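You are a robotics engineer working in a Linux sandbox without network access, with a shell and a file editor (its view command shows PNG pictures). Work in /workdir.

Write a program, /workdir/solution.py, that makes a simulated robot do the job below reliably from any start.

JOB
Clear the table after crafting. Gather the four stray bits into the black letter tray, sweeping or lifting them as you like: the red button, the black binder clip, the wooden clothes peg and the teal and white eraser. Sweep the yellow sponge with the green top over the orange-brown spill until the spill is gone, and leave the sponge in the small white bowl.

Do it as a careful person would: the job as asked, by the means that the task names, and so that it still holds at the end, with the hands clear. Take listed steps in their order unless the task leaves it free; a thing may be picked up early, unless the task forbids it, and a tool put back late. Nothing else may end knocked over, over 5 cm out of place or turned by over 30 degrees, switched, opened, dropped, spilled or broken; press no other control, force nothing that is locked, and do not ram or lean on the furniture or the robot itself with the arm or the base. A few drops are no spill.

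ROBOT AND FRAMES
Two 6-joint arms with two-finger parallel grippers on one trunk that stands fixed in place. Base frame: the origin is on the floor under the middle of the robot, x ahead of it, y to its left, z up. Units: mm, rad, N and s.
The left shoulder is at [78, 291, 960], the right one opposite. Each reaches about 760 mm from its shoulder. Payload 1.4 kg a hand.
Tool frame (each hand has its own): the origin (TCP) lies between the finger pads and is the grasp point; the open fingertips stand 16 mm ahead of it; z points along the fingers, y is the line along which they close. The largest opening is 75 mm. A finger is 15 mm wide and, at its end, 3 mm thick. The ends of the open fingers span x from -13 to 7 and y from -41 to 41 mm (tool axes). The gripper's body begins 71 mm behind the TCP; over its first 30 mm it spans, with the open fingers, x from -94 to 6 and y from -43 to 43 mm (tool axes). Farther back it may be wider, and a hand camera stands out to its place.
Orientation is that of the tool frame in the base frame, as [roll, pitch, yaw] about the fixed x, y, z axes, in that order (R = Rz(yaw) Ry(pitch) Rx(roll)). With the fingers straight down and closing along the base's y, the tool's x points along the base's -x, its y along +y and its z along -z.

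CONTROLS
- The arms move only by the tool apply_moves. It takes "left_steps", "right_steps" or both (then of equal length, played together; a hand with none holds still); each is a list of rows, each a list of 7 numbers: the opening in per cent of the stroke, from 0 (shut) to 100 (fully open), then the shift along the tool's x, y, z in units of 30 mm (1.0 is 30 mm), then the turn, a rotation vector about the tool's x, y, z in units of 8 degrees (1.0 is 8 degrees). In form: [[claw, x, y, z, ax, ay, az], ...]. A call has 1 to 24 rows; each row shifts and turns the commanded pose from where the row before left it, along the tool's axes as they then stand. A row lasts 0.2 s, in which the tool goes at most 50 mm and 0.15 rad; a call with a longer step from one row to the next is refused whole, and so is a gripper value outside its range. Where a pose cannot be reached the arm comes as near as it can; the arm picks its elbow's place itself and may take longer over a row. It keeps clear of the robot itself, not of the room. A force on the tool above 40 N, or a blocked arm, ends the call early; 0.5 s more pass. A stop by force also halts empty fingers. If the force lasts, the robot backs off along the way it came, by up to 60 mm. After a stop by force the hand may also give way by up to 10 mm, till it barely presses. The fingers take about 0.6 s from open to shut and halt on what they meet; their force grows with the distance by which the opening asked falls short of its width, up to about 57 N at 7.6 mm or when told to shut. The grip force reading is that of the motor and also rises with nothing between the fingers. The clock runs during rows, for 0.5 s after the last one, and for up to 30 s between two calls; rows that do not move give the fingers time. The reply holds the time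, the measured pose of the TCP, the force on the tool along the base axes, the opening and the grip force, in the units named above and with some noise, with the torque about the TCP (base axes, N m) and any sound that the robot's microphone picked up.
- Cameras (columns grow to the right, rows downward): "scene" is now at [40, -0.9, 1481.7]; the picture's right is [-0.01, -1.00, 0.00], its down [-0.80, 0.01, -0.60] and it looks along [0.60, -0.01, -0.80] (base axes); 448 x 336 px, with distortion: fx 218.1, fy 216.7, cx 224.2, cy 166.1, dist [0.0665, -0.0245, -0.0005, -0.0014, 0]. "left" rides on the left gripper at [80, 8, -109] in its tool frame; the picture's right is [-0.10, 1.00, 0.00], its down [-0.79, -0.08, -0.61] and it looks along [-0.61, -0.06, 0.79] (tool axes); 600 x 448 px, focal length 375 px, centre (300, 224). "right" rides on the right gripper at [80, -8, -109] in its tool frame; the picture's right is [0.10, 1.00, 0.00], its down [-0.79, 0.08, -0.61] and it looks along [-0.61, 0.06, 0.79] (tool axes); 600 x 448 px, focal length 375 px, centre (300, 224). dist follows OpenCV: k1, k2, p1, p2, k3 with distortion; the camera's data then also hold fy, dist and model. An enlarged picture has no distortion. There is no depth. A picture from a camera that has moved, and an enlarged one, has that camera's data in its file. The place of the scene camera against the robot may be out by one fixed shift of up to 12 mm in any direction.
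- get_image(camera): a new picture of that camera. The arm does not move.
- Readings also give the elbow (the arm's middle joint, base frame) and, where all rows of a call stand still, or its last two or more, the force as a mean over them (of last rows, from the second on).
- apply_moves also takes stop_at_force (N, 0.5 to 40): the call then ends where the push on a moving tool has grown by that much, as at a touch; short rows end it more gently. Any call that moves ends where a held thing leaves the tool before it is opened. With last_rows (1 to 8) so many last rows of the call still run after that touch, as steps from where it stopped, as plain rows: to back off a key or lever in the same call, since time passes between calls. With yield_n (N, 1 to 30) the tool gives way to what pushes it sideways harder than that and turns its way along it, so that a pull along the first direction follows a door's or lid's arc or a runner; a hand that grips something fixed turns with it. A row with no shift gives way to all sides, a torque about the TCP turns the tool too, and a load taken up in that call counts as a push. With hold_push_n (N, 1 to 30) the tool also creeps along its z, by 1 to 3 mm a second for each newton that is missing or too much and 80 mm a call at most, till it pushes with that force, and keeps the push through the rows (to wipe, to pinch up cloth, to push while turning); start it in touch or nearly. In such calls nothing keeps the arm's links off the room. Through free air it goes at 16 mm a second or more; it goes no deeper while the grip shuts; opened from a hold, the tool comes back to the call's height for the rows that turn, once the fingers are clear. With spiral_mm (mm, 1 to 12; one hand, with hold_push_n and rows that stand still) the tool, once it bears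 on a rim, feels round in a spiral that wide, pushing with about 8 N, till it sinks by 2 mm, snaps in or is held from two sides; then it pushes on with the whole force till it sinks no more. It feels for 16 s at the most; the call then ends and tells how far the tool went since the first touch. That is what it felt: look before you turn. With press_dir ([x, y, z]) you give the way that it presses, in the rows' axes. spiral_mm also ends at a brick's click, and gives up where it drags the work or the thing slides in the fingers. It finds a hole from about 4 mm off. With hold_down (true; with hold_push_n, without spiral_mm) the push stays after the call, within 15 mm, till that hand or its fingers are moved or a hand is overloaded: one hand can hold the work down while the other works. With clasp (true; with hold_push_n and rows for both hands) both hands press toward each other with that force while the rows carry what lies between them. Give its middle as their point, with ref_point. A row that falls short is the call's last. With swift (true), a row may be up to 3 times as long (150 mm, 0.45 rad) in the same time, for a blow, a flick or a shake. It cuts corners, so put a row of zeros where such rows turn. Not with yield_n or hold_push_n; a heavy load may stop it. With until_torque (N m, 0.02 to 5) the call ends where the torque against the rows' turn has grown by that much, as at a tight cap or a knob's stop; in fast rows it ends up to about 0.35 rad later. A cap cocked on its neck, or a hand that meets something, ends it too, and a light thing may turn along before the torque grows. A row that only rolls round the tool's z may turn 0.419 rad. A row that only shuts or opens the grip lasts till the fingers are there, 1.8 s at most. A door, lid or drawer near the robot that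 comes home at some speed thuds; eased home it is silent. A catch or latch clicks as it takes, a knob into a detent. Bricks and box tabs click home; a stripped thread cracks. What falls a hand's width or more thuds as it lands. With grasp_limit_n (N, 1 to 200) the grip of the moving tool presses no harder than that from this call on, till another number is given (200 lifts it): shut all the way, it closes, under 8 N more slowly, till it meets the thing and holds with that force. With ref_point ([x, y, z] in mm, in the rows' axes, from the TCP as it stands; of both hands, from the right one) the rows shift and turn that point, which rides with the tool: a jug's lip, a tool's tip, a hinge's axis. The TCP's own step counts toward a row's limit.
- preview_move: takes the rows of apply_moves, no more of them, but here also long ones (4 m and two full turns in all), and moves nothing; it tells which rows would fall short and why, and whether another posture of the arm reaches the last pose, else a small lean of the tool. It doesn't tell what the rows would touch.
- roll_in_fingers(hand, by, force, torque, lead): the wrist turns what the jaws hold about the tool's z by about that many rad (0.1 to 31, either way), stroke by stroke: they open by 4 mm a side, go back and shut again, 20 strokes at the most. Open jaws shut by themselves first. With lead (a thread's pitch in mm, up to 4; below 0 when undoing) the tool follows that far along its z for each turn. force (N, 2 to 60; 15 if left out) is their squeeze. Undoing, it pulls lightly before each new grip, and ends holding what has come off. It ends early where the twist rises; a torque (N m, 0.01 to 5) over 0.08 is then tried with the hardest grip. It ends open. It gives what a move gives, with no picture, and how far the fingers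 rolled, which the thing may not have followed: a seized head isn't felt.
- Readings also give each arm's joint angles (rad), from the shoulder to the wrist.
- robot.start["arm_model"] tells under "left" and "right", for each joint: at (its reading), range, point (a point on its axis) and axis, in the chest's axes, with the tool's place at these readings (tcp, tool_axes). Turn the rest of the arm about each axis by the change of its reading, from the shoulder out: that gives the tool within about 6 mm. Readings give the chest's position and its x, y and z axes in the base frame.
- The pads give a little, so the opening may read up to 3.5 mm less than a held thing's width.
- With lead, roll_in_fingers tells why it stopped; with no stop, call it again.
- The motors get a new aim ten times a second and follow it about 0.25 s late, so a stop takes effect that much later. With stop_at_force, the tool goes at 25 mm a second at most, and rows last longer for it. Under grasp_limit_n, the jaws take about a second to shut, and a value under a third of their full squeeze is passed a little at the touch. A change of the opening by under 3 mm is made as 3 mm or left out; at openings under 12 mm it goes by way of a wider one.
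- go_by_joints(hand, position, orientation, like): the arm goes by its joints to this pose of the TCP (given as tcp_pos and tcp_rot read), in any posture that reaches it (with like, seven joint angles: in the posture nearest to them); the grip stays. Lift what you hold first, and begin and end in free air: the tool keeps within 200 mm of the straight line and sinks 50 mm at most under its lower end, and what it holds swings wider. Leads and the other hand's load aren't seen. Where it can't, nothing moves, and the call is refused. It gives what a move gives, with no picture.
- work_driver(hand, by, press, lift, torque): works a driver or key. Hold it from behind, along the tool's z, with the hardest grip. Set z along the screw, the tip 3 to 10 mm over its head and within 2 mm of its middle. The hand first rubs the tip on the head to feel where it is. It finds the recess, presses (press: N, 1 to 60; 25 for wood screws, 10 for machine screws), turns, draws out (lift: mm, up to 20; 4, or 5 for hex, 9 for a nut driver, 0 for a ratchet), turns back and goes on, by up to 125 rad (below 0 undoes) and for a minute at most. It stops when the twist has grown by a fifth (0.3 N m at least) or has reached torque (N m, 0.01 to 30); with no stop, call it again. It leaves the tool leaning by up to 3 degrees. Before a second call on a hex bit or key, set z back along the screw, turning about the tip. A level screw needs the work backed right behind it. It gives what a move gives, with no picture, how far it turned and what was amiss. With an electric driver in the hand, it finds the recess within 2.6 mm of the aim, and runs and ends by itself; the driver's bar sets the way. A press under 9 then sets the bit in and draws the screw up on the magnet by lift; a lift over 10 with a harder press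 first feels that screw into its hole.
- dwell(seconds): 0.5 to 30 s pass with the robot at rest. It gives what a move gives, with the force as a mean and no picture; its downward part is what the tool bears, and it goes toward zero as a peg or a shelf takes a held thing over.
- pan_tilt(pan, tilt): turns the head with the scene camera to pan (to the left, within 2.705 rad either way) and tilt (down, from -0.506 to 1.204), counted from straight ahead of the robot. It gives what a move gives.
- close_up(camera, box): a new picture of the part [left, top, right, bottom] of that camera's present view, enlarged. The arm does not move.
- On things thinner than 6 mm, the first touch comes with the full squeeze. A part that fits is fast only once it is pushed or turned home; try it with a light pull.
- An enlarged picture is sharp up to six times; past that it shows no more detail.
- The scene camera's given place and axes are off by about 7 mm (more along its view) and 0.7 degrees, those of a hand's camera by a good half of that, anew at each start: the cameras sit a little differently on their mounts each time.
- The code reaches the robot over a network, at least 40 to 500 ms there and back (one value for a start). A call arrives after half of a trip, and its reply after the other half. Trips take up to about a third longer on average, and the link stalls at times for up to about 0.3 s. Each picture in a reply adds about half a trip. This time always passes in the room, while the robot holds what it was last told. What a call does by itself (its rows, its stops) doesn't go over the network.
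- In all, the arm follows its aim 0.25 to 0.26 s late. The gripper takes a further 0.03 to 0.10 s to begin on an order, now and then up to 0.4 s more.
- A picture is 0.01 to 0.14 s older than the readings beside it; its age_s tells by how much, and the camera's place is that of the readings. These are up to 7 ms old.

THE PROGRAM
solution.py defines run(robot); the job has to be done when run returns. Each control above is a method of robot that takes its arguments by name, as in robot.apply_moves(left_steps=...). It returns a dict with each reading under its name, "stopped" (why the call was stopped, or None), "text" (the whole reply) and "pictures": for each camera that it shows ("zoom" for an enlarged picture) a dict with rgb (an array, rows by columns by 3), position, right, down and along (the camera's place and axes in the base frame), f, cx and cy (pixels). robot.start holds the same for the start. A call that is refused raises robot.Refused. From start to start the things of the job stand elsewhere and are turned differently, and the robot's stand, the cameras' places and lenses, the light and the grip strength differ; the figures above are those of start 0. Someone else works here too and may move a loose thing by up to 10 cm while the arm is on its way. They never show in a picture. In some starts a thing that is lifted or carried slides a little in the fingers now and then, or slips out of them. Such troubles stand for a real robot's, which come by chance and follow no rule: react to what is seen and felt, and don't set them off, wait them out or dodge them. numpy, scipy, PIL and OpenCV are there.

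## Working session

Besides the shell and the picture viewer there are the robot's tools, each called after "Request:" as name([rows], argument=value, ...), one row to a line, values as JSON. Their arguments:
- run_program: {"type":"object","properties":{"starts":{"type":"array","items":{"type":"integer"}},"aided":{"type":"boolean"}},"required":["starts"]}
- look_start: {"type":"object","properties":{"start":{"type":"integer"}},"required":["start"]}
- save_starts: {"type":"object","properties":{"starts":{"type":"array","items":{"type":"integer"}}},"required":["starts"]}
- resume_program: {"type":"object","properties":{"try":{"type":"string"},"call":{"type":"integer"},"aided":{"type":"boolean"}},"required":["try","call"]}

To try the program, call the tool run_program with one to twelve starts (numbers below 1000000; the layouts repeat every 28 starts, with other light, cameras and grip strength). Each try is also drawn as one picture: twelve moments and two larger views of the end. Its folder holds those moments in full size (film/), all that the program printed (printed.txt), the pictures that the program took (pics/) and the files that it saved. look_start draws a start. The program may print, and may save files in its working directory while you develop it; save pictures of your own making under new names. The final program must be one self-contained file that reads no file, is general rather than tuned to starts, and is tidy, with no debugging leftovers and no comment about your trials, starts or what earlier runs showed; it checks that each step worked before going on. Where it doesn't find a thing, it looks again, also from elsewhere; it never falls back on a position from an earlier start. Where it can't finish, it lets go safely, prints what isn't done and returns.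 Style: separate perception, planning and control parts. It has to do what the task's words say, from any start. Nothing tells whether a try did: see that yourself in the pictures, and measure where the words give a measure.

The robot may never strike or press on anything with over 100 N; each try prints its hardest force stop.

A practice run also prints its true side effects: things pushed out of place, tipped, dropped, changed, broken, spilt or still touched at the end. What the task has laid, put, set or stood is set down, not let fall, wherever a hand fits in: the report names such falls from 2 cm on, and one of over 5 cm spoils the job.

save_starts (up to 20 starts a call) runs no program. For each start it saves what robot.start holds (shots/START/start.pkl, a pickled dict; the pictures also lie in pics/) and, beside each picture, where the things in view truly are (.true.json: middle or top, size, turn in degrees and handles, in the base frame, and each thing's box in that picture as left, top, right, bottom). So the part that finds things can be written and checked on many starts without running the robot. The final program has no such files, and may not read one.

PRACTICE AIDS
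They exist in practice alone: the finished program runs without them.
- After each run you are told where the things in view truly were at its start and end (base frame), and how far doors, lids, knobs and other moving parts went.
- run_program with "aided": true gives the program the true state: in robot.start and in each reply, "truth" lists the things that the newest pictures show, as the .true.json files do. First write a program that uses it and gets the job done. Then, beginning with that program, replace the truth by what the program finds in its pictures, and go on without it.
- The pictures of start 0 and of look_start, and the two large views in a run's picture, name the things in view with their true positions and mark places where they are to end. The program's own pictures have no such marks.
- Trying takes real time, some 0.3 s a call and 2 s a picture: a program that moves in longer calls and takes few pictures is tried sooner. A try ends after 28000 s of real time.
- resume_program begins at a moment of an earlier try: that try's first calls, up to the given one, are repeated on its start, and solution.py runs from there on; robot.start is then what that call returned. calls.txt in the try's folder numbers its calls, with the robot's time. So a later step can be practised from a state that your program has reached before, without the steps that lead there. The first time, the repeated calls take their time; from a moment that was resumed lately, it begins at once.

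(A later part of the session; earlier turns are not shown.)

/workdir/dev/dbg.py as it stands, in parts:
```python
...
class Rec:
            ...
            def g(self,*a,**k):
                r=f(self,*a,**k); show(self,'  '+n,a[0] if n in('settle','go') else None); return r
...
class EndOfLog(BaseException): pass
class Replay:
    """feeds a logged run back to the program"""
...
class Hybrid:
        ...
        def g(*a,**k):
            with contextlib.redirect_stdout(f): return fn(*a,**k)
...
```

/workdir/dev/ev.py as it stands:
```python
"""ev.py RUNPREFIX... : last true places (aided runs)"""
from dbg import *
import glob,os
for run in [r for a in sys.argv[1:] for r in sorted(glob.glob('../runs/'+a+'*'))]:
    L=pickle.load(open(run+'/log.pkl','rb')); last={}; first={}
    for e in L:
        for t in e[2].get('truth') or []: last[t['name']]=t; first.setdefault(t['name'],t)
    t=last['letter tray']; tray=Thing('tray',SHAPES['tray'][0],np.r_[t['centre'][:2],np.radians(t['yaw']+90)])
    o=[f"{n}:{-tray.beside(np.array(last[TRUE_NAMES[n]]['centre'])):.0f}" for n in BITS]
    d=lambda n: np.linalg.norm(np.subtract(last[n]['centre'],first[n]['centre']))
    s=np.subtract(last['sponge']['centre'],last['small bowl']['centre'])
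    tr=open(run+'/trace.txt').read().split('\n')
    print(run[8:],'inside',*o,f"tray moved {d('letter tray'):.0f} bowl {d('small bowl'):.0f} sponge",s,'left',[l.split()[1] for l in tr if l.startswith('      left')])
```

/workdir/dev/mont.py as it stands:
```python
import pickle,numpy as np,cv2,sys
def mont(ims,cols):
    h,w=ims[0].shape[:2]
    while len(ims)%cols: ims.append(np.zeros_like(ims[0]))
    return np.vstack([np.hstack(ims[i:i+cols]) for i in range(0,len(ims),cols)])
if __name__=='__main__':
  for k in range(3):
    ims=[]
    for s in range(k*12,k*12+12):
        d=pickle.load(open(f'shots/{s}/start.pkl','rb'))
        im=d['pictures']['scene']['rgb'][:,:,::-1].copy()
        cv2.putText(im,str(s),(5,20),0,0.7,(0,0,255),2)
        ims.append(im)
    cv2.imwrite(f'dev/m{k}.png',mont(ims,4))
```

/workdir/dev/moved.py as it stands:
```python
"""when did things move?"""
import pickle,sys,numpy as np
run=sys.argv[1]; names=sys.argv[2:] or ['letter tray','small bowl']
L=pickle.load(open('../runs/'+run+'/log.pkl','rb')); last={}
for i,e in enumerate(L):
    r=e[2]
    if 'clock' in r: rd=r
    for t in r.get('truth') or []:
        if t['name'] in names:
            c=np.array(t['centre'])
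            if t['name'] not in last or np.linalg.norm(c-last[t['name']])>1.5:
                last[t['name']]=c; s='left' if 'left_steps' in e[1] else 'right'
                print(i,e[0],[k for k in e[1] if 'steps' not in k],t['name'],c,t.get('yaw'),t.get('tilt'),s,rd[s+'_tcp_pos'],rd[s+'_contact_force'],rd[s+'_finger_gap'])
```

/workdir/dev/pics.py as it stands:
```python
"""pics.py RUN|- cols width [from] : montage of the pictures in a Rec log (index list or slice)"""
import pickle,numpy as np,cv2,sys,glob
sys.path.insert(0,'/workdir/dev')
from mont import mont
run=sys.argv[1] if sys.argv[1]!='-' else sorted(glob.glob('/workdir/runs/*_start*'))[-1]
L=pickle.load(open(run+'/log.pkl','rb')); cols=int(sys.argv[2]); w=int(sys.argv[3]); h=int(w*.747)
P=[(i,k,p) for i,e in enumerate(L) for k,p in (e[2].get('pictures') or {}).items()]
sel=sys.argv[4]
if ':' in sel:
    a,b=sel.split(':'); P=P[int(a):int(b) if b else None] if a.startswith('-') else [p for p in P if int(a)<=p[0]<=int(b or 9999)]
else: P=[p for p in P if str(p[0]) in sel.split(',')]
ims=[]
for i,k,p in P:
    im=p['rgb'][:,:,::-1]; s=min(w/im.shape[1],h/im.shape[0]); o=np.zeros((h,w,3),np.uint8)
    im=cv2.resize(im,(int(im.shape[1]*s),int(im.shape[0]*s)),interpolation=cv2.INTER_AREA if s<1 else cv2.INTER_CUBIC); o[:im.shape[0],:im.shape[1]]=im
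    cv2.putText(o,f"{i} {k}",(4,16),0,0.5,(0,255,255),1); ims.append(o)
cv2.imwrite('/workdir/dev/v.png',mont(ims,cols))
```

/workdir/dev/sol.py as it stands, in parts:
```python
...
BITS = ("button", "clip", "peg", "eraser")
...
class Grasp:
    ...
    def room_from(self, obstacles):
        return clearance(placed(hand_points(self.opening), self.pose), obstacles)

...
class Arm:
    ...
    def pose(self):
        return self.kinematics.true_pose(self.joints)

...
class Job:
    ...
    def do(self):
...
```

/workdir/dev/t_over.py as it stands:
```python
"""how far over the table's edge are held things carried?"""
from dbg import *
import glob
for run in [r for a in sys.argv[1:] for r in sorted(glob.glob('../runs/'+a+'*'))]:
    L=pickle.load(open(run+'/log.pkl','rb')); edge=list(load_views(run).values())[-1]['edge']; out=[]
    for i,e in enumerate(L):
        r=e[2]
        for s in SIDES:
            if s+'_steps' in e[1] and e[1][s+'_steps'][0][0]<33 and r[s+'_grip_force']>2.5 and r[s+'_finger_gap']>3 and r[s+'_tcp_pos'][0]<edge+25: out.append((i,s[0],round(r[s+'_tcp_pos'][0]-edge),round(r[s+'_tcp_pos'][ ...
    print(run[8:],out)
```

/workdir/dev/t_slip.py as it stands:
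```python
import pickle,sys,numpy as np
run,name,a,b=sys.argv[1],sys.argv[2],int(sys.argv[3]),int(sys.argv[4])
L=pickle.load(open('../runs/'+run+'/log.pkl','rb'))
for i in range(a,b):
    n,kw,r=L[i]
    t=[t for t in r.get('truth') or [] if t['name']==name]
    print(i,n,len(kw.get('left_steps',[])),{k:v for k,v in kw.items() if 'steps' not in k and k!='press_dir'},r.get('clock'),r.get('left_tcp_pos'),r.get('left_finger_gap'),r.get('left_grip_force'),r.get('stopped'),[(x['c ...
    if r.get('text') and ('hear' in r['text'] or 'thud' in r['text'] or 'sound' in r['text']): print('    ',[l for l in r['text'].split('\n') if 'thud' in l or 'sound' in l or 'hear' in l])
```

Request:
run_program(starts=[143,148,154,158,161,163,149,152,164,165,166,167], aided=true)

```text
start 143: the program ran to its end; ended at 540 s after 334 calls; force stops 0; side effects: none; picture: runs/043_start143/film.png
truly, at the start (base frame, mm): button middle [488.0, 140.0, 762.0], turned 65.0 degrees; letter tray middle [490.0, 0.0, 792.0], turned -90.0 degrees; binder clip middle [356.0, 204.0, 772.0], turned -46.0 degrees; clothes peg middle [583.0, 138.0, 765.0], turned -160.0 degrees; eraser middle [447.0, 297.0, 766.0], turned 166.0 degrees; sponge middle [454.0, -443.0, 776.0]; small bowl middle [574.0, -391.0, 783.0], turned -165.0 degrees; binder clip jaw middle [368.0, 207.0, 772.0], turned to -0.0 degrees (shut 0.0, open 40.0)
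truly, at the end (base frame, mm): button middle [493.0, 18.0, 766.0], turned 179.0 degrees; letter tray middle [492.0, -12.0, 792.0], turned -90.0 degrees; clothes peg middle [528.0, -24.0, 769.0], turned -164.0 degrees; eraser middle [472.0, 57.0, 770.0], turned 75.0 degrees; sponge middle [579.0, -397.0, 809.0]; small bowl middle [574.0, -391.0, 783.0], turned -165.0 degrees
truly, parts that move: binder clip jaw turns from 0 (shut) to 40 (open) degrees: -0 at the start, -0 to 10.5 on the way, -0 at the end; clothes peg jaw turns from 0 (shut) to 22 (open) degrees: -0 at the start, -0 to 1.5 on the way, -0 at the end; glue gun switch slides from 0 (shut) to 8 (open) mm: 0 at the start, 0 to 0 on the way, 0 at the end; loaded glue stick slides from 0 (shut) to 50 (open) mm: 0 at the start, 0 to 0 on the way, 0 at the end; glue gun trigger slides from 0 (shut) to 12 (open) mm: -0 at the start, -0 to -0 on the way, -0 at the end
[172] Setback: there is no way to take the peg.

start 148: the program ran to its end; ended at 556 s after 318 calls; force stops 0; side effects: none; picture: runs/043_start148/film.png
truly, at the start (base frame, mm): button middle [440.0, 264.0, 762.0], turned -119.0 degrees; letter tray middle [440.0, 0.0, 792.0], turned -90.0 degrees; binder clip middle [305.0, 222.0, 772.0], turned -45.0 degrees; clothes peg middle [470.0, 207.0, 765.0], turned 2.0 degrees; eraser middle [396.0, 339.0, 766.0], turned 21.0 degrees; sponge middle [398.0, -421.0, 776.0]; small bowl middle [537.0, -287.0, 783.0], turned 85.0 degrees; binder clip jaw middle [317.0, 225.0, 772.0], turned to -0.0 degrees (shut 0.0, open 40.0); clothes peg jaw middle [475.0, 215.0, 765.0], turned to -0.0 degrees (shut 0.0, open 22.0)
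truly, at the end (base frame, mm): button middle [433.0, 16.0, 766.0], turned -135.0 degrees; letter tray middle [440.0, 0.0, 792.0], turned -90.0 degrees; binder clip middle [365.0, 10.0, 776.0], turned -42.0 degrees; clothes peg middle [450.0, -49.0, 769.0], turned 61.0 degrees; eraser middle [490.0, 36.0, 770.0], turned -115.0 degrees; sponge middle [543.0, -283.0, 809.0]; small bowl middle [537.0, -287.0, 783.0], turned 85.0 degrees
truly, parts that move: binder clip jaw turns from 0 (shut) to 40 (open) degrees: -0 at the start, -0 to 13 on the way, -0 at the end; clothes peg jaw turns from 0 (shut) to 22 (open) degrees: -0 at the start, -0 to -0 on the way, -0 at the end; glue gun switch slides from 0 (shut) to 8 (open) mm: 0 at the start, 0 to 0 on the way, 0 at the end; glue gun trigger slides from 0 (shut) to 12 (open) mm: -0 at the start, -0 to -0 on the way, -0 at the end; loaded glue stick slides from 0 (shut) to 50 (open) mm: 0 at the start, 0 to 0 on the way, 0 at the end

start 154: the program ran to its end; ended at 504 s after 304 calls; force stops 0; side effects: none; picture: runs/043_start154/film.png
truly, at the start (base frame, mm): button middle [426.0, 199.0, 762.0], turned 35.0 degrees; letter tray middle [440.0, 0.0, 792.0], turned -90.0 degrees; binder clip middle [329.0, 147.0, 772.0], turned -154.0 degrees; clothes peg middle [519.0, 331.0, 765.0], turned 42.0 degrees; eraser middle [384.0, 285.0, 766.0], turned -6.0 degrees; sponge middle [341.0, -324.0, 776.0]; small bowl middle [528.0, -375.0, 783.0], turned 76.0 degrees; binder clip jaw middle [329.0, 135.0, 772.0], turned to -0.0 degrees (shut 0.0, open 40.0); clothes peg jaw middle [517.0, 340.0, 765.0], turned to -0.0 degrees (shut 0.0, open 22.0)
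truly, at the end (base frame, mm): button middle [433.0, 20.0, 766.0], turned -8.0 degrees; letter tray middle [439.0, -1.0, 792.0], turned -90.0 degrees; binder clip middle [446.0, -37.0, 776.0], turned -148.0 degrees; clothes peg middle [382.0, -46.0, 769.0], turned 58.0 degrees; eraser middle [375.0, 45.0, 770.0], turned -80.0 degrees; sponge middle [530.0, -383.0, 809.0]; small bowl middle [528.0, -375.0, 783.0], turned 76.0 degrees
truly, parts that move: binder clip jaw turns from 0 (shut) to 40 (open) degrees: -0 at the start, -0 to 8.9 on the way, -0 at the end; clothes peg jaw turns from 0 (shut) to 22 (open) degrees: -0 at the start, -0 to -0 on the way, -0 at the end; glue gun switch slides from 0 (shut) to 8 (open) mm: 0 at the start, 0 to 0 on the way, 0 at the end; loaded glue stick slides from 0 (shut) to 50 (open) mm: 0 at the start, 0 to 0 on the way, 0 at the end; glue gun trigger slides from 0 (shut) to 12 (open) mm: -0 at the start, -0 to -0 on the way, -0 at the end

start 158: the program ran to its end; ended at 537 s after 311 calls; force stops 0; side effects: none; picture: runs/043_start158/film.png
truly, at the start (base frame, mm): button middle [315.0, 241.0, 762.0], turned -107.0 degrees; letter tray middle [440.0, 50.0, 792.0], turned -90.0 degrees; binder clip middle [494.0, 204.0, 772.0], turned -16.0 degrees; clothes peg middle [525.0, 271.0, 765.0], turned 48.0 degrees; eraser middle [372.0, 289.0, 766.0], turned -47.0 degrees; sponge middle [328.0, -346.0, 776.0]; small bowl middle [495.0, -385.0, 783.0], turned -169.0 degrees; binder clip jaw middle [502.0, 212.0, 772.0], turned to -0.0 degrees (shut 0.0, open 40.0); clothes peg jaw middle [522.0, 280.0, 765.0], turned to -0.0 degrees (shut 0.0, open 22.0)
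truly, at the end (base frame, mm): letter tray middle [440.0, 52.0, 792.0], turned -90.0 degrees; clothes peg middle [398.0, 2.0, 769.0], turned 64.0 degrees; eraser middle [373.0, 86.0, 770.0], turned -48.0 degrees; sponge middle [498.0, -393.0, 809.0]; small bowl middle [495.0, -385.0, 783.0], turned -169.0 degrees
truly, parts that move: binder clip jaw turns from 0 (shut) to 40 (open) degrees: -0 at the start, -0 to 10.3 on the way, -0 at the end; clothes peg jaw turns from 0 (shut) to 22 (open) degrees: -0 at the start, -0 to -0 on the way, -0 at the end; glue gun switch slides from 0 (shut) to 8 (open) mm: 0 at the start, 0 to 0 on the way, 0 at the end; loaded glue stick slides from 0 (shut) to 50 (open) mm: 0 at the start, 0 to 0 on the way, 0 at the end; glue gun trigger slides from 0 (shut) to 12 (open) mm: -0 at the start, -0 to -0 on the way, -0 at the end

start 161: the program ran to its end; ended at 651 s after 333 calls; force stops 0; side effects: none; picture: runs/043_start161/film.png
truly, at the start (base frame, mm): button middle [446.0, 195.0, 762.0], turned 56.0 degrees; letter tray middle [478.0, -46.0, 792.0], turned 85.0 degrees; binder clip middle [398.0, 261.0, 772.0], turned -89.0 degrees; clothes peg middle [401.0, 157.0, 765.0], turned 5.0 degrees; eraser middle [325.0, 198.0, 766.0], turned -159.0 degrees; sponge middle [392.0, -431.0, 776.0]; small bowl middle [529.0, -347.0, 783.0], turned 14.0 degrees; binder clip jaw middle [409.0, 255.0, 772.0], turned to -0.0 degrees (shut 0.0, open 40.0); clothes peg jaw middle [405.0, 165.0, 765.0], turned to -0.0 degrees (shut 0.0, open 22.0)
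truly, at the end (base frame, mm): letter tray middle [478.0, -46.0, 792.0], turned 85.0 degrees; clothes peg middle [389.0, -20.0, 769.0], turned -55.0 degrees; eraser middle [464.0, -115.0, 770.0], turned -112.0 degrees; sponge middle [535.0, -352.0, 809.0]; small bowl middle [529.0, -347.0, 783.0], turned 14.0 degrees
truly, parts that move: binder clip jaw turns from 0 (shut) to 40 (open) degrees: -0 at the start, -0 to 13.1 on the way, -0 at the end; clothes peg jaw turns from 0 (shut) to 22 (open) degrees: -0 at the start, -0 to -0 on the way, -0 at the end; glue gun switch slides from 0 (shut) to 8 (open) mm: 0 at the start, 0 to 0 on the way, 0 at the end; glue gun trigger slides from 0 (shut) to 12 (open) mm: -0 at the start, -0 to -0 on the way, -0 at the end; loaded glue stick slides from 0 (shut) to 50 (open) mm: 0 at the start, 0 to 0 on the way, 0 at the end

start 163: the program ran to its end; ended at 672 s after 358 calls; force stops 0; side effects: none; picture: runs/043_start163/film.png
truly, at the start (base frame, mm): button middle [505.0, 273.0, 762.0], turned -130.0 degrees; letter tray middle [502.0, 61.0, 792.0], turned 80.0 degrees; clothes peg middle [418.0, 268.0, 765.0], turned -109.0 degrees; eraser middle [352.0, 284.0, 766.0], turned -92.0 degrees; sponge middle [381.0, -270.0, 776.0]; small bowl middle [506.0, -393.0, 783.0], turned 169.0 degrees; clothes peg jaw middle [424.0, 261.0, 765.0], turned to -0.0 degrees (shut 0.0, open 22.0); binder clip jaw middle [545.0, 250.0, 772.0], turned to -0.0 degrees (shut 0.0, open 40.0)
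truly, at the end (base frame, mm): letter tray middle [502.0, 61.0, 792.0], turned 80.0 degrees; binder clip middle [575.0, 92.0, 778.0], turned -143.0 degrees; clothes peg middle [460.0, 110.0, 769.0], turned 120.0 degrees; eraser middle [420.0, 38.0, 770.0], turned -121.0 degrees; sponge middle [504.0, -403.0, 809.0]; small bowl middle [506.0, -393.0, 783.0], turned 169.0 degrees
truly, parts that move: clothes peg jaw turns from 0 (shut) to 22 (open) degrees: -0 at the start, -0 to -0 on the way, -0 at the end; binder clip jaw turns from 0 (shut) to 40 (open) degrees: -0 at the start, -0 to 7.6 on the way, -0 at the end; glue gun switch slides from 0 (shut) to 8 (open) mm: 0 at the start, 0 to 0 on the way, 0 at the end; loaded glue stick slides from 0 (shut) to 50 (open) mm: 0 at the start, 0 to 0 on the way, 0 at the end; glue gun trigger slides from 0 (shut) to 12 (open) mm: -0 at the start, -0 to -0 on the way, -0 at the end
[117] Setback: it has slipped from the fingers.

start 149: the program ran to its end; ended at 591 s after 306 calls; force stops 0; side effects: none; picture: runs/043_start149/film.png
truly, at the start (base frame, mm): button middle [390.0, 301.0, 762.0], turned -4.0 degrees; letter tray middle [503.0, 60.0, 792.0], turned 96.0 degrees; binder clip middle [372.0, 236.0, 772.0], turned 12.0 degrees; clothes peg middle [525.0, 248.0, 765.0], turned -140.0 degrees; eraser middle [479.0, 339.0, 766.0], turned -144.0 degrees; sponge middle [419.0, -393.0, 776.0]; small bowl middle [574.0, -304.0, 783.0], turned 67.0 degrees; binder clip jaw middle [376.0, 247.0, 772.0], turned to -0.0 degrees (shut 0.0, open 40.0)
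truly, at the end (base frame, mm): letter tray middle [503.0, 60.0, 792.0], turned 96.0 degrees; eraser middle [525.0, 99.0, 770.0], turned 52.0 degrees; sponge middle [581.0, -304.0, 809.0]; small bowl middle [574.0, -304.0, 783.0], turned 67.0 degrees
truly, parts that move: binder clip jaw turns from 0 (shut) to 40 (open) degrees: -0 at the start, -0 to 7.8 on the way, -0 at the end; clothes peg jaw turns from 0 (shut) to 22 (open) degrees: -0 at the start, -0 to -0 on the way, -0 at the end; glue gun switch slides from 0 (shut) to 8 (open) mm: 0 at the start, 0 to 0 on the way, 0 at the end; loaded glue stick slides from 0 (shut) to 50 (open) mm: 0 at the start, 0 to 0 on the way, 0 at the end; glue gun trigger slides from 0 (shut) to 12 (open) mm: -0 at the start, -0 to -0 on the way, -0 at the end

start 152: the program ran to its end; ended at 537 s after 300 calls; force stops 0; side effects: none; picture: runs/043_start152/film.png
truly, at the start (base frame, mm): button middle [384.0, 258.0, 762.0], turned -129.0 degrees; letter tray middle [490.0, 50.0, 792.0], turned -90.0 degrees; binder clip middle [495.0, 290.0, 772.0], turned 30.0 degrees; clothes peg middle [503.0, 232.0, 765.0], turned 150.0 degrees; eraser middle [481.0, 349.0, 766.0], turned 89.0 degrees; sponge middle [479.0, -386.0, 776.0]; small bowl middle [560.0, -270.0, 783.0], turned -90.0 degrees; clothes peg jaw middle [495.0, 227.0, 765.0], turned to -0.0 degrees (shut 0.0, open 22.0); binder clip jaw middle [495.0, 302.0, 772.0], turned to -0.0 degrees (shut 0.0, open 40.0)
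truly, at the end (base frame, mm): button middle [483.0, 26.0, 766.0], turned -146.0 degrees; letter tray middle [490.0, 50.0, 792.0], turned -90.0 degrees; clothes peg middle [542.0, 71.0, 769.0], turned -179.0 degrees; eraser middle [404.0, 26.0, 770.0], turned 179.0 degrees; sponge middle [563.0, -278.0, 809.0]; small bowl middle [560.0, -270.0, 783.0], turned -90.0 degrees
truly, parts that move: clothes peg jaw turns from 0 (shut) to 22 (open) degrees: -0 at the start, -0 to -0 on the way, -0 at the end; binder clip jaw turns from 0 (shut) to 40 (open) degrees: -0 at the start, -0 to 6.8 on the way, -0 at the end; glue gun switch slides from 0 (shut) to 8 (open) mm: 0 at the start, 0 to 0 on the way, 0 at the end; loaded glue stick slides from 0 (shut) to 50 (open) mm: 0 at the start, 0 to 0 on the way, 0 at the end; glue gun trigger slides from 0 (shut) to 12 (open) mm: -0 at the start, -0 to -0 on the way, -0 at the end

start 164: the program ran to its end; ended at 685 s after 421 calls; force stops 0; side effects: none; picture: runs/043_start164/film.png
truly, at the start (base frame, mm): button middle [511.0, 199.0, 762.0], turned 118.0 degrees; letter tray middle [490.0, -50.0, 792.0], turned -90.0 degrees; binder clip middle [488.0, 164.0, 772.0], turned 131.0 degrees; clothes peg middle [553.0, 98.0, 765.0], turned 154.0 degrees; eraser middle [399.0, 144.0, 766.0], turned -136.0 degrees; sponge middle [396.0, -512.0, 776.0]; small bowl middle [573.0, -285.0, 783.0], turned 89.0 degrees; binder clip jaw middle [476.0, 162.0, 772.0], turned to -0.0 degrees (shut 0.0, open 40.0)
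truly, at the end (base frame, mm): button middle [399.0, -112.0, 766.0], turned 61.0 degrees; letter tray middle [490.0, -50.0, 792.0], turned -90.0 degrees; binder clip middle [471.0, 12.0, 776.0], turned 99.0 degrees; eraser middle [403.0, -28.0, 770.0], turned -170.0 degrees; sponge middle [579.0, -292.0, 809.0]; small bowl middle [573.0, -285.0, 783.0], turned 89.0 degrees
truly, parts that move: binder clip jaw turns from 0 (shut) to 40 (open) degrees: -0 at the start, -0 to 13 on the way, -0 at the end; clothes peg jaw turns from 0 (shut) to 22 (open) degrees: -0 at the start, -0 to -0 on the way, -0 at the end; glue gun switch slides from 0 (shut) to 8 (open) mm: 0 at the start, 0 to 0 on the way, 0 at the end; glue gun trigger slides from 0 (shut) to 12 (open) mm: -0 at the start, -0 to -0 on the way, -0 at the end; loaded glue stick slides from 0 (shut) to 50 (open) mm: 0 at the start, 0 to 0 on the way, 0 at the end
[87] Setback: it has slipped from the fingers.

start 165: the program ran to its end; ended at 504 s after 312 calls; force stops 0; side effects: none; picture: runs/043_start165/film.png
truly, at the start (base frame, mm): button middle [390.0, 193.0, 762.0], turned 138.0 degrees; letter tray middle [495.0, 10.0, 792.0], turned 77.0 degrees; binder clip middle [437.0, 252.0, 772.0], turned -38.0 degrees; clothes peg middle [570.0, 302.0, 765.0], turned 8.0 degrees; eraser middle [370.0, 292.0, 766.0], turned -92.0 degrees; sponge middle [423.0, -356.0, 776.0]; small bowl middle [591.0, -398.0, 783.0], turned 91.0 degrees; binder clip jaw middle [448.0, 257.0, 772.0], turned to -0.0 degrees (shut 0.0, open 40.0); clothes peg jaw middle [573.0, 311.0, 765.0], turned to -0.0 degrees (shut 0.0, open 22.0)
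truly, at the end (base frame, mm): letter tray middle [495.0, 9.0, 792.0], turned 77.0 degrees; clothes peg middle [516.0, 58.0, 769.0], turned -7.0 degrees; eraser middle [400.0, 9.0, 770.0], turned 28.0 degrees; sponge middle [602.0, -394.0, 809.0]; small bowl middle [591.0, -398.0, 783.0], turned 91.0 degrees
truly, parts that move: binder clip jaw turns from 0 (shut) to 40 (open) degrees: -0 at the start, -0 to 9.2 on the way, -0 at the end; clothes peg jaw turns from 0 (shut) to 22 (open) degrees: -0 at the start, -0 to -0 on the way, -0 at the end; glue gun switch slides from 0 (shut) to 8 (open) mm: 0 at the start, 0 to 0 on the way, 0 at the end; loaded glue stick slides from 0 (shut) to 50 (open) mm: 0 at the start, 0 to 0 on the way, 0 at the end; glue gun trigger slides from 0 (shut) to 12 (open) mm: -0 at the start, -0 to -0 on the way, -0 at the end

start 166: the program ran to its end; ended at 633 s after 384 calls; force stops 0; side effects: none; picture: runs/043_start166/film.png
truly, at the start (base frame, mm): button middle [446.0, 181.0, 762.0], turned 163.0 degrees; letter tray middle [440.0, -50.0, 792.0], turned -90.0 degrees; binder clip middle [432.0, 86.0, 772.0], turned 176.0 degrees; clothes peg middle [501.0, 292.0, 765.0], turned -36.0 degrees; eraser middle [309.0, 291.0, 766.0], turned 97.0 degrees; sponge middle [326.0, -458.0, 776.0]; small bowl middle [518.0, -472.0, 783.0], turned -117.0 degrees; clothes peg jaw middle [509.0, 297.0, 765.0], turned to -0.0 degrees (shut 0.0, open 22.0); binder clip jaw middle [425.0, 76.0, 772.0], turned to -0.0 degrees (shut 0.0, open 40.0)
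truly, at the end (base frame, mm): button middle [426.0, -7.0, 766.0], turned 10.0 degrees; letter tray middle [436.0, -75.0, 792.0], turned -93.0 degrees; binder clip middle [459.0, -82.0, 776.0], turned -9.0 degrees; clothes peg middle [369.0, -32.0, 769.0], turned -54.0 degrees; eraser middle [374.0, -110.0, 770.0], turned -116.0 degrees; sponge middle [521.0, -482.0, 809.0]; small bowl middle [518.0, -472.0, 783.0], turned -117.0 degrees
truly, parts that move: clothes peg jaw turns from 0 (shut) to 22 (open) degrees: -0 at the start, -0 to -0 on the way, -0 at the end; binder clip jaw turns from 0 (shut) to 40 (open) degrees: -0 at the start, -0 to -0 on the way, -0 at the end; glue gun switch slides from 0 (shut) to 8 (open) mm: 0 at the start, 0 to 0 on the way, 0 at the end; loaded glue stick slides from 0 (shut) to 50 (open) mm: 0 at the start, 0 to 0 on the way, 0 at the end; glue gun trigger slides from 0 (shut) to 12 (open) mm: -0 at the start, -0 to -0 on the way, -0 at the end
[201] Setback: the fingers have missed the clip.

start 167: the program ran to its end; ended at 546 s after 323 calls; force stops 0; side effects: none; picture: runs/043_start167/film.png
truly, at the start (base frame, mm): button middle [543.0, 139.0, 762.0], turned -136.0 degrees; letter tray middle [501.0, -34.0, 792.0], turned -86.0 degrees; binder clip middle [480.0, 233.0, 772.0], turned 175.0 degrees; clothes peg middle [554.0, 196.0, 765.0], turned -154.0 degrees; eraser middle [394.0, 187.0, 766.0], turned 85.0 degrees; sponge middle [569.0, -313.0, 776.0]; small bowl middle [532.0, -503.0, 783.0], turned 82.0 degrees; binder clip jaw middle [473.0, 223.0, 772.0], turned to -0.0 degrees (shut 0.0, open 40.0)
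truly, at the end (base frame, mm): letter tray middle [501.0, -35.0, 792.0], turned -86.0 degrees; eraser middle [510.0, -15.0, 770.0], turned -5.0 degrees; sponge middle [539.0, -490.0, 810.0]; small bowl middle [532.0, -503.0, 783.0], turned 82.0 degrees
truly, parts that move: binder clip jaw turns from 0 (shut) to 40 (open) degrees: -0 at the start, -0 to 12.1 on the way, -0 at the end; clothes peg jaw turns from 0 (shut) to 22 (open) degrees: -0 at the start, -0 to -0 on the way, -0 at the end; glue gun switch slides from 0 (shut) to 8 (open) mm: 0 at the start, 0 to 0 on the way, 0 at the end; loaded glue stick slides from 0 (shut) to 50 (open) mm: 0 at the start, 0 to 0 on the way, 0 at the end; glue gun trigger slides from 0 (shut) to 12 (open) mm: -0 at the start, -0 to -0 on the way, -0 at the end
```

```bash
cd /workdir/dev; python3 ev.py 043; python3 t_over.py 043; python3 t_slip.py 043_start163 "binder clip" 108 121 | cut -c1-220; echo; python3 t_slip.py 043_start164 "binder clip" 78 91| cut -c1-220; echo; grep -v '^  [a-z]' ../runs/043_start166/trace.txt | sed -n '10,40p' | cut -c1-200; python3 moved.py 043_start166 "binder clip" "letter tray" | cut -c1-200
```

```text
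043_start143 inside button:80 clip:89 peg:98 eraser:41 tray moved 12 bowl 0 sponge [ 5. -6. 26.] left ['0']
043_start148 inside button:94 clip:75 peg:61 eraser:74 tray moved 0 bowl 0 sponge [ 6.  4. 26.] left ['0']
043_start149 inside button:48 clip:96 peg:52 eraser:74 tray moved 0 bowl 0 sponge [ 7.  0. 26.] left ['0']
043_start152 inside button:86 clip:79 peg:89 eraser:64 tray moved 0 bowl 0 sponge [ 3. -8. 26.] left ['0']
043_start154 inside button:89 clip:74 peg:65 eraser:64 tray moved 1 bowl 0 sponge [ 2. -8. 26.] left ['0']
043_start158 inside button:90 clip:94 peg:60 eraser:76 tray moved 2 bowl 0 sponge [ 3. -8. 26.] left ['0']
043_start161 inside button:64 clip:78 peg:59 eraser:40 tray moved 0 bowl 0 sponge [ 6. -5. 26.] left ['0']
043_start163 inside button:92 clip:67 peg:69 eraser:73 tray moved 0 bowl 0 sponge [ -2. -10.  26.] left ['0']
043_start164 inside button:48 clip:48 peg:88 eraser:63 tray moved 0 bowl 0 sponge [ 6. -7. 26.] left ['295', '0']
043_start165 inside button:92 clip:75 peg:58 eraser:57 tray moved 1 bowl 0 sponge [11.  4. 26.] left ['0']
043_start166 inside button:43 clip:104 peg:71 eraser:72 tray moved 25 bowl 0 sponge [  3. -10.  26.] left ['0']
043_start167 inside button:49 clip:81 peg:71 eraser:91 tray moved 1 bowl 0 sponge [ 7. 13. 27.] left ['0']
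043_start143 [(118, 'l', 6, 16), (119, 'l', 6, 16)]
043_start148 [(113, 'l', 17, 15), (114, 'l', 17, 15), (121, 'l', 15, 19), (122, 'l', 15, 19)]
043_start149 [(111, 'l', 9, 16), (112, 'l', 9, 16)]
043_start152 []
043_start154 []
043_start158 []
043_start161 []
043_start163 [(172, 'l', 15, 14), (173, 'l', 15, 14), (181, 'l', 8, 20), (182, 'l', 8, 20)]
043_start164 []
043_start165 []
043_start166 [(139, 'l', 14, 15), (140, 'l', 14, 15), (147, 'l', 9, 21), (148, 'l', 9, 21)]
043_start167 []
108 apply_moves 7 {} 209.2 [541.0, 227.5, 811.6] 47.9 0.1 None [([553.0, 242.0, 772.0], 74.0, 0)]
109 apply_moves 7 {} 211.4 [541.4, 224.6, 809.8] 47.9 0.1 None [([553.0, 242.0, 772.0], 74.0, 0)]
110 get_image 0 {'camera': 'left'} None None None None None [([553.0, 242.0, 772.0], 74.0, 0)]
111 apply_moves 10 {'hold_push_n': 2.0} 214.7 [541.8, 224.8, 781.4] 47.9 0.1 None [([553.0, 242.0, 772.0], 74.0, 0)]
112 apply_moves 4 {'hold_push_n': 2.0} 216.3 [541.4, 224.6, 775.0] 47.9 0.2 None [([553.0, 242.0, 772.0], 74.0, 0)]
113 apply_moves 4 {'hold_push_n': 2.0} 217.8 [541.5, 224.7, 774.9] 47.9 0.2 None [([553.0, 242.0, 772.0], 74.0, 0)]
114 apply_moves 1 {'grasp_limit_n': 12.0} 220.2 [544.1, 224.3, 774.4] 23.9 7.4 None [([555.0, 243.0, 773.0], 76.0, 0)]
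115 apply_moves 2 {} 221.3 [544.1, 224.3, 774.5] 23.9 7.7 None [([555.0, 243.0, 773.0], 76.0, 0)]
116 apply_moves 7 {} 223.9 [538.0, 223.4, 840.6] 5.7 0.1 stopped in row 7 (left hand): the held thing left the tool; the commanded pose is now the measured one [([536.0, 195.0, 774.0], 97.0, 90)]
117 apply_moves 2 {} 225.1 [539.3, 223.0, 874.0] 0.0 16.8 None [([536.0, 195.0, 774.0], 97.0, 90)]
118 apply_moves 1 {} 227.3 [538.9, 223.5, 870.8] 74.9 0.0 None [([536.0, 195.0, 774.0], 97.0, 90)]
119 apply_moves 19 {} 231.9 [203.0, 565.1, 968.6] 74.9 0.0 None [([536.0, 195.0, 774.0], 97.0, 90)]
120 close_up 0 {'camera': 'scene', 'box': [63, 118, 178, 224]} None None None None None [([536.0, 195.0, 774.0], 97.0, 90)]

78 apply_moves 7 {} 148.4 [511.8, 193.7, 791.3] 40.0 0.0 None [([488.0, 164.0, 772.0], 131.0, 0)]
79 get_image 0 {'camera': 'left'} None None None None None [([488.0, 164.0, 772.0], 131.0, 0)]
80 apply_moves 4 {'hold_push_n': 2.0} 150.2 [513.3, 193.2, 781.8] 40.0 0.0 None [([488.0, 164.0, 772.0], 131.0, 0)]
81 apply_moves 4 {'hold_push_n': 2.0} 151.6 [514.0, 192.9, 775.8] 40.0 0.3 None [([488.0, 164.0, 772.0], 131.0, 0)]
82 apply_moves 4 {'hold_push_n': 2.0} 153.1 [514.1, 193.1, 775.7] 40.0 0.5 None [([488.0, 164.0, 772.0], 131.0, 0)]
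83 apply_moves 1 {'grasp_limit_n': 20.0} 155.3 [512.8, 195.2, 775.5] 20.9 16.4 None [([488.0, 164.0, 772.0], 131.0, 0)]
84 apply_moves 2 {} 156.3 [512.9, 195.2, 775.5] 20.9 16.8 None [([488.0, 164.0, 772.0], 131.0, 0)]
85 apply_moves 7 {} 158.4 [503.2, 193.2, 848.0] 20.9 16.0 None [([488.0, 164.0, 772.0], 131.0, 0)]
86 apply_moves 2 {} 159.4 [502.1, 193.5, 870.7] 20.9 16.1 None [([488.0, 164.0, 772.0], 131.0, 0)]
87 apply_moves 24 {} 164.0 [470.2, 71.3, 883.7] 0.7 0.1 stopped in row 15 (left hand): the held thing left the tool; the commanded pose is now the measured one [([488.0, 164.0, 772.0], 131.0, 0)]
     ['heard: thud']
88 apply_moves 1 {} 165.2 [471.0, 70.7, 885.8] 75.0 0.0 None [([488.0, 164.0, 772.0], 131.0, 0)]
89 apply_moves 24 {} 170.7 [186.4, 577.5, 967.5] 75.0 0.1 None [([488.0, 164.0, 772.0], 131.0, 0)]
90 apply_moves 1 {} 171.5 [184.1, 576.2, 966.6] 75.0 0.0 None [([488.0, 164.0, 772.0], 131.0, 0)]

      {'tray': [447.0, -45.0], 'bowl': [527.0, -471.0], 'button': [451.0, 186.0], 'clip': [440.0, 83.0], 'peg': [508.0, 302.0], 'eraser': [313.0, 297.0], 'sponge': [332.0, -456.0]} in tray [] False
[64] survey []
      {'tray': [447.0, -46.0], 'bowl': [527.0, -471.0], 'button': [451.0, 186.0], 'clip': [440.0, 83.0], 'peg': [508.0, 301.0], 'eraser': [313.0, 297.0], 'sponge': [332.0, -456.0]} in tray [] False
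[67] gather ['button']
[67] make_room ['button']
[97] gather ['peg']
[97] make_room ['peg']
[126] gather ['eraser']
[126] make_room ['eraser']
[164] gather ['clip']
[164] make_room ['clip']
[174] survey []
      {'tray': [445.0, -57.0], 'bowl': [527.0, -471.0], 'clip': [439.0, 82.0], 'sponge': [332.0, -456.0]} in tray ['button', 'peg', 'eraser'] False
[201] Setback: the fingers have missed the clip.
[206] survey []
      {'tray': [442.0, -59.0], 'bowl': [527.0, -471.0], 'clip': [422.0, 64.0], 'sponge': [332.0, -456.0]} in tray ['button', 'peg', 'eraser'] False
[209] gather ['clip']
[209] make_room ['clip']
[220] survey []
      {'tray': [442.0, -70.0], 'bowl': [527.0, -471.0], 'clip': [403.0, 76.0], 'sponge': [332.0, -456.0]} in tray ['button', 'peg', 'eraser'] False
[258] survey []
      {'tray': [443.0, -71.0], 'bowl': [527.0, -471.0], 'sponge': [332.0, -456.0]} in tray ['button', 'peg', 'eraser', 'clip'] False
[261] use_sponge []
[271] wipe []
[356] check_spill []
      left 0
[361] put_in_bowl []
[380] survey []
      {'tray': [442.0, -70.0], 'bowl': [527.0, -471.0], 'sponge': [523.0, -475.0]} in tray ['button', 'peg', 'eraser', 'clip'] True
0 start [] letter tray [440. -50. 792.] -90.0 0 right [277.4, -186.1, 1016.2] [0.1, 0.4, -0.4] 75.2
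0 start [] binder clip [432.  86. 772.] 176.0 0 right [277.4, -186.1, 1016.2] [0.1, 0.4, -0.4] 75.2
169 apply_moves [] letter tray [440. -55. 792.] -91.0 0 left [442.7, 68.0, 810.0] [-8.4, 6.9, 0.9] 75.2
170 apply_moves [] letter tray [439. -61. 792.] -91.0 0 left [442.5, 61.7, 810.4] [-1.1, 1.1, 1.4] 75.2
182 apply_moves [] letter tray [440. -63. 792.] -92.0 0 left [461.6, 67.4, 833.7] [1.6, 1.6, 5.0] 39.2
184 apply_moves [] letter tray [441. -65. 792.] -92.0 0 left [462.6, 65.8, 830.8] [-0.7, 3.1, 15.3] 39.2
187 apply_moves [] letter tray [437. -63. 792.] -91.0 0 left [454.8, 69.8, 832.4] [-0.2, 0.5, 5.1] 39.2
200 apply_moves ['grasp_limit_n'] binder clip [392.  68. 772.] -73.0 0 left [448.5, 76.2, 775.9] [-0.6, 1.1, 2.0] 0.0
215 apply_moves [] letter tray [437. -68. 792.] -92.0 0 left [436.7, 55.1, 808.4] [-4.6, 4.3, 0.8] 75.2
216 apply_moves [] letter tray [436. -75. 792.] -93.0 0 left [438.5, 48.4, 808.4] [-5.7, 4.3, 0.0] 75.2
238 apply_moves ['grasp_limit_n'] binder clip [389.  90. 774.] -84.0 8 left [399.1, 75.7, 778.3] [-1.8, 1.4, 3.6] 12.0
240 apply_moves [] binder clip [382.  92. 845.] -80.0 11 left [393.3, 77.7, 850.3] [-3.3, 1.0, -1.7] 12.0
241 apply_moves [] binder clip [381.  92. 858.] -80.0 11 left [391.8, 77.6, 863.4] [-0.2, 1.4, -2.2] 12.0
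242 apply_moves [] binder clip [462. -80. 866.] -5.0 11 left [475.8, -77.0, 874.0] [-4.3, 4.6, 1.3] 12.0
243 apply_moves [] binder clip [459. -80. 856.] -5.0 10 left [472.2, -77.8, 863.3] [-0.9, 1.8, 1.1] 11.6
245 apply_moves ['hold_push_n', 'press_dir'] binder clip [457. -79. 785.] -5.0 10 left [470.8, -76.6, 792.0] [0.1, -0.5, 1.9] 11.6
246 apply_moves ['hold_push_n', 'press_dir'] binder clip [458. -80. 778.] -5.0 10 left [472.4, -77.8, 785.3] [-0.5, 0.2, 3.0] 11.6
247 apply_moves ['hold_push_n', 'press_dir'] binder clip [460. -82. 778.] -5.0 9 left [474.4, -79.2, 785.1] [-1.8, 1.8, 4.7] 11.6
254 apply_moves [] binder clip [460. -83. 776.] -5.0 0 left [473.3, -78.9, 785.7] [-0.8, 1.2, -0.6] 25.6
```

```bash
cd /workdir/dev; sed -n '/^\[164\] gather/,/^\[258\]/p' ../runs/043_start166/trace.txt | cut -c1-170; python3 t_slip.py 043_start166 "binder clip" 175 202 | cut -c1-150; python3 pics.py ../runs/043_start166 4 360 175:240
```

```text
[164] gather ['clip']
[164] make_room ['clip']
  open_to t=286.8 tipz 96.6  F [-0.3, -0.1, -0.6] gap 75.2 grip 0.1 
[174] survey []
      {'tray': [445.0, -57.0], 'bowl': [527.0, -471.0], 'clip': [439.0, 82.0], 'sponge': [332.0, -456.0]} in tray ['button', 'peg', 'eraser'] False
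  open_to t=311.6 tipz 95.1  F [0.7, 0.0, -1.2] gap 39.2 grip 0.0 
  settle t=321.3 tipz 50.4 err(tool) [-18.3  -8.7  -5.5] rot [ 2.1 -3.3 -0.1] F [-1.0, 3.6, 18.4] gap 39.2 grip 1.9 
  settle t=331.3 tipz 34.2 err(tool) [0.6 0.7 0.1] rot [0.3 0.1 0.3] F [0.9, 0.7, 2.8] gap 39.2 grip 0.1 
  settle t=333.9 tipz 35.5 err(tool) [-0.6 -0.5 -0.3] rot [-0.1  0.  -0.3] F [2.6, 0.7, 1.8] gap 39.2 grip 0.0 
  touch_down t=339.7 tipz 2.2  F [-3.2, 2.4, 6.3] gap 39.2 grip 0.0 
  shut t=343.5 tipz 2.3  F [-0.2, 0.9, 2.3] gap 0.0 grip 0.1 
[201] Setback: the fingers have missed the clip.
  open_to t=347.4 tipz 81.0  F [-1.4, 1.3, -2.2] gap 75.2 grip 0.1 
[206] survey []
      {'tray': [442.0, -59.0], 'bowl': [527.0, -471.0], 'clip': [422.0, 64.0], 'sponge': [332.0, -456.0]} in tray ['button', 'peg', 'eraser'] False
[209] gather ['clip']
[209] make_room ['clip']
  open_to t=362.2 tipz 92.8  F [-2.1, 2.1, 0.0] gap 75.2 grip 0.1 
[220] survey []
      {'tray': [442.0, -70.0], 'bowl': [527.0, -471.0], 'clip': [403.0, 76.0], 'sponge': [332.0, -456.0]} in tray ['button', 'peg', 'eraser'] False
  open_to t=387.3 tipz 96.8  F [4.5, 1.4, -0.2] gap 48.0 grip 0.0 
  settle t=395.5 tipz 35.7 err(tool) [-0.9  0.8 -0.3] rot [-0.1 -0.1  0.1] F [2.3, 1.2, 0.6] gap 48.0 grip 0.1 
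  settle t=400.2 tipz 34.0 err(tool) [1.1 0.  0.2] rot [ 0.  -0.1 -0.3] F [0.6, 1.1, 2.3] gap 48.0 grip 0.0 
  touch_down t=405.8 tipz 2.0  F [-0.9, 0.8, 5.9] gap 48.0 grip 0.1 
  shut t=409.8 tipz 3.0  F [-1.7, 1.1, 2.4] gap 12.0 grip 14.7 
  touch_down t=426.0 tipz 12.0  F [-1.8, 1.8, 4.7] gap 11.6 grip 11.0 
  open_to t=432.1 tipz 10.6  F [-0.8, 1.2, -0.6] gap 25.6 grip 0.0 
[258] survey []
175 close_up 0 {'camera': 'scene', 'box': [30, 108, 167, 236]} None None None None None []
176 close_up 0 {'camera': 'scene', 'box': [161, 108, 298, 236]} None None None None None [([432.0, 86.0, 772.0], 176.0, 0)]
177 close_up 0 {'camera': 'scene', 'box': [292, 108, 429, 236]} None None None None None []
178 apply_moves 18 {} 308.6 [342.8, 143.5, 875.8] 75.2 0.1 None []
179 apply_moves 1 {} 311.6 [341.5, 143.1, 875.6] 39.2 0.0 None []
180 get_image 0 {'camera': 'left'} None None None None None [([432.0, 86.0, 772.0], 176.0, 0)]
181 apply_moves 5 {} 313.9 [449.7, 73.9, 868.1] 39.2 0.1 None [([432.0, 86.0, 772.0], 176.0, 0)]
182 apply_moves 7 {} 315.9 [461.6, 67.4, 833.7] 39.2 0.1 None [([432.0, 86.0, 772.0], 176.0, 0)]
183 apply_moves 6 {} 317.7 [462.0, 66.6, 832.0] 39.2 0.3 None [([432.0, 86.0, 772.0], 176.0, 0)]
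184 apply_moves 6 {} 319.5 [462.6, 65.8, 830.8] 39.2 1.3 None [([432.0, 86.0, 772.0], 176.0, 0)]
185 apply_moves 6 {} 321.3 [461.9, 66.2, 830.1] 39.2 1.9 None [([432.0, 86.0, 772.0], 176.0, 0)]
186 get_image 0 {'camera': 'left'} None None None None None [([432.0, 86.0, 772.0], 176.0, 0)]
187 apply_moves 3 {} 323.2 [454.8, 69.8, 832.4] 39.2 1.0 None [([432.0, 86.0, 772.0], 176.0, 0)]
188 apply_moves 3 {} 324.4 [420.6, 86.4, 828.6] 39.2 0.1 None [([432.0, 86.0, 772.0], 176.0, 0)]
189 apply_moves 3 {} 325.6 [419.0, 87.8, 859.1] 39.2 0.0 None [([432.0, 86.0, 772.0], 176.0, 0)]
190 apply_moves 1 {} 326.4 [418.4, 87.6, 863.0] 39.2 0.1 None [([432.0, 86.0, 772.0], 176.0, 0)]
191 apply_moves 2 {} 327.4 [443.9, 74.0, 868.5] 39.2 0.2 None [([432.0, 86.0, 772.0], 176.0, 0)]
192 apply_moves 7 {} 329.5 [448.2, 78.5, 825.1] 39.2 0.1 None [([432.0, 86.0, 772.0], 176.0, 0)]
193 apply_moves 6 {} 331.3 [442.6, 78.5, 813.9] 39.2 0.1 None [([432.0, 86.0, 772.0], 176.0, 0)]
194 get_image 0 {'camera': 'left'} None None None None None [([432.0, 86.0, 772.0], 176.0, 0)]
195 apply_moves 7 {} 333.9 [448.2, 73.8, 815.1] 39.2 0.0 None [([432.0, 86.0, 772.0], 176.0, 0)]
196 get_image 0 {'camera': 'left'} None None None None None [([432.0, 86.0, 772.0], 176.0, 0)]
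197 apply_moves 10 {'hold_push_n': 2.0} 336.9 [447.5, 73.8, 784.9] 39.2 0.1 None [([432.0, 86.0, 772.0], 176.0, 0)]
198 apply_moves 4 {'hold_push_n': 2.0} 338.3 [447.3, 74.3, 781.7] 39.2 0.0 None [([432.0, 86.0, 772.0], 176.0, 0)]
199 apply_moves 4 {'hold_push_n': 2.0} 339.7 [447.3, 74.1, 781.7] 39.2 0.0 None [([432.0, 86.0, 772.0], 176.0, 0)]
200 apply_moves 1 {'grasp_limit_n': 12.0} 342.5 [448.5, 76.2, 775.9] 0.0 0.1 None [([392.0, 68.0, 772.0], -73.0, 0)]
201 apply_moves 2 {} 343.5 [448.5, 76.2, 775.9] 0.0 0.1 None [([392.0, 68.0, 772.0], -73.0, 0)]
```

View /workdir/dev/v.png

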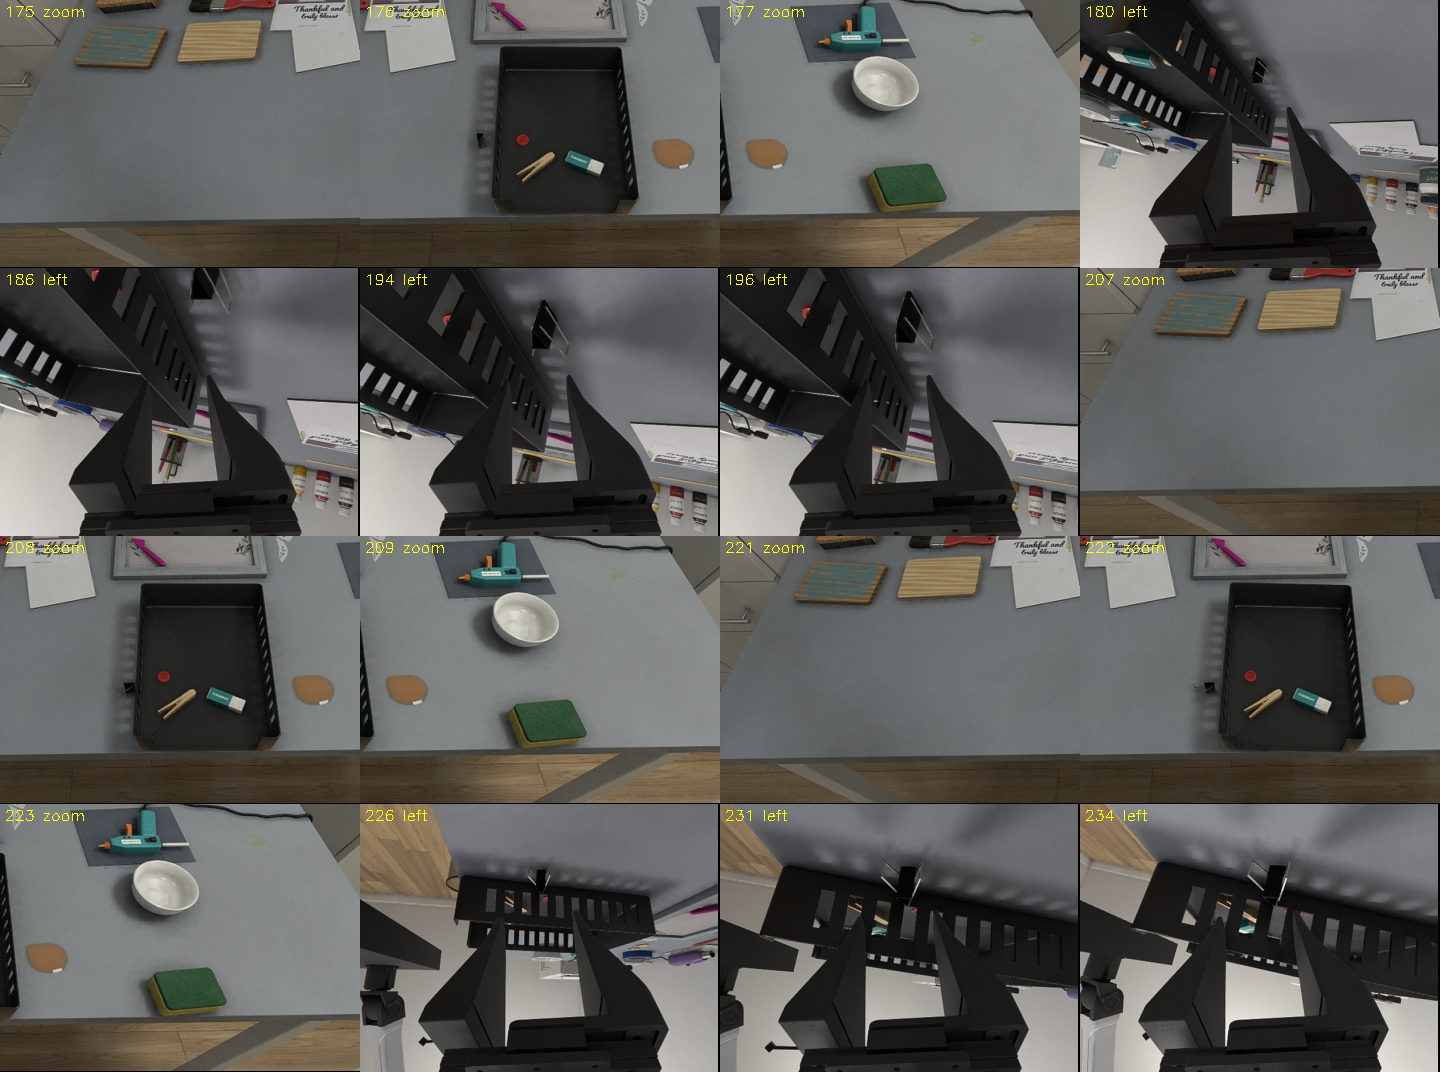

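```bash
cd /workdir/dev; cat > t_rooms.py <<'E'
"""room from the tray, lean and tray bumps for each take (replayed logs)"""
from dbg import *
import glob,io,contextlib
for run in [r for a in sys.argv[1:] for r in sorted(glob.glob('../runs/'+a+'*'))]:
    R=Replay(run); out=[]
    def tray(k):
        for e in R.log[k::-1]:
            t=[t for t in e[2].get('truth') or [] if t['name']=='letter tray']
            if t: return np.array(t[0]['centre'])
    old=Job.approach
    def approach(self,arm,name):
        k=R.k; g=old(self,arm,name)
        if name in BITS:
            rm=g.room_from([self.things['tray']]); a=g.pose[1]
            fz=max(e[2]['left_contact_force'][2] for e in R.log[k:R.k+1] if 'clock' in e[2])
            if rm<13 or fz>5: out.append(f"{name}@{k} room {rm:.1f} open {g.opening:.0f} pitch {np.arcsin(a[2,0]):.2f} roll {np.arcsin(a[2,1]):.2f} Fz {fz:.0f} bump {np.linalg.norm(tray(min(R.k+8,len(R.log)-1))-tray(k)):.0f}")
        return g
    Job.approach=approach; us=Job.use_sponge
    def stop(self): raise EndOfLog()
    Job.use_sponge=stop
    try:
        with contextlib.redirect_stdout(io.StringIO()): Job(R).do()
    except EndOfLog as e: pass
    Job.approach=old; Job.use_sponge=us
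    print(run[8:],R.k,' | '.join(out),flush=True)
E
(timeout 560 python3 t_rooms.py 043_start14 043_start15 > o1.txt 2>&1 &  timeout 560 python3 t_rooms.py 043_start16 > o2.txt 2>&1; wait); cat o1.txt o2.txt
```

```text
043_start143 224 peg@189 room 8.5 open 26 pitch -0.30 roll -0.29 Fz 2 bump 0
043_start148 44 
043_start149 196 
043_start152 195 
043_start154 140 clip@98 room 8.7 open 38 pitch 0.00 roll -0.26 Fz 2 bump 0
043_start158 198 clip@101 room 12.9 open 38 pitch -0.30 roll -0.08 Fz 2 bump 0
043_start161 54 
043_start163 244 clip@200 room 13.0 open 48 pitch 0.30 roll 0.00 Fz 1 bump 0
043_start164 227 
043_start165 180 
043_start166 180 
043_start167 207 
```

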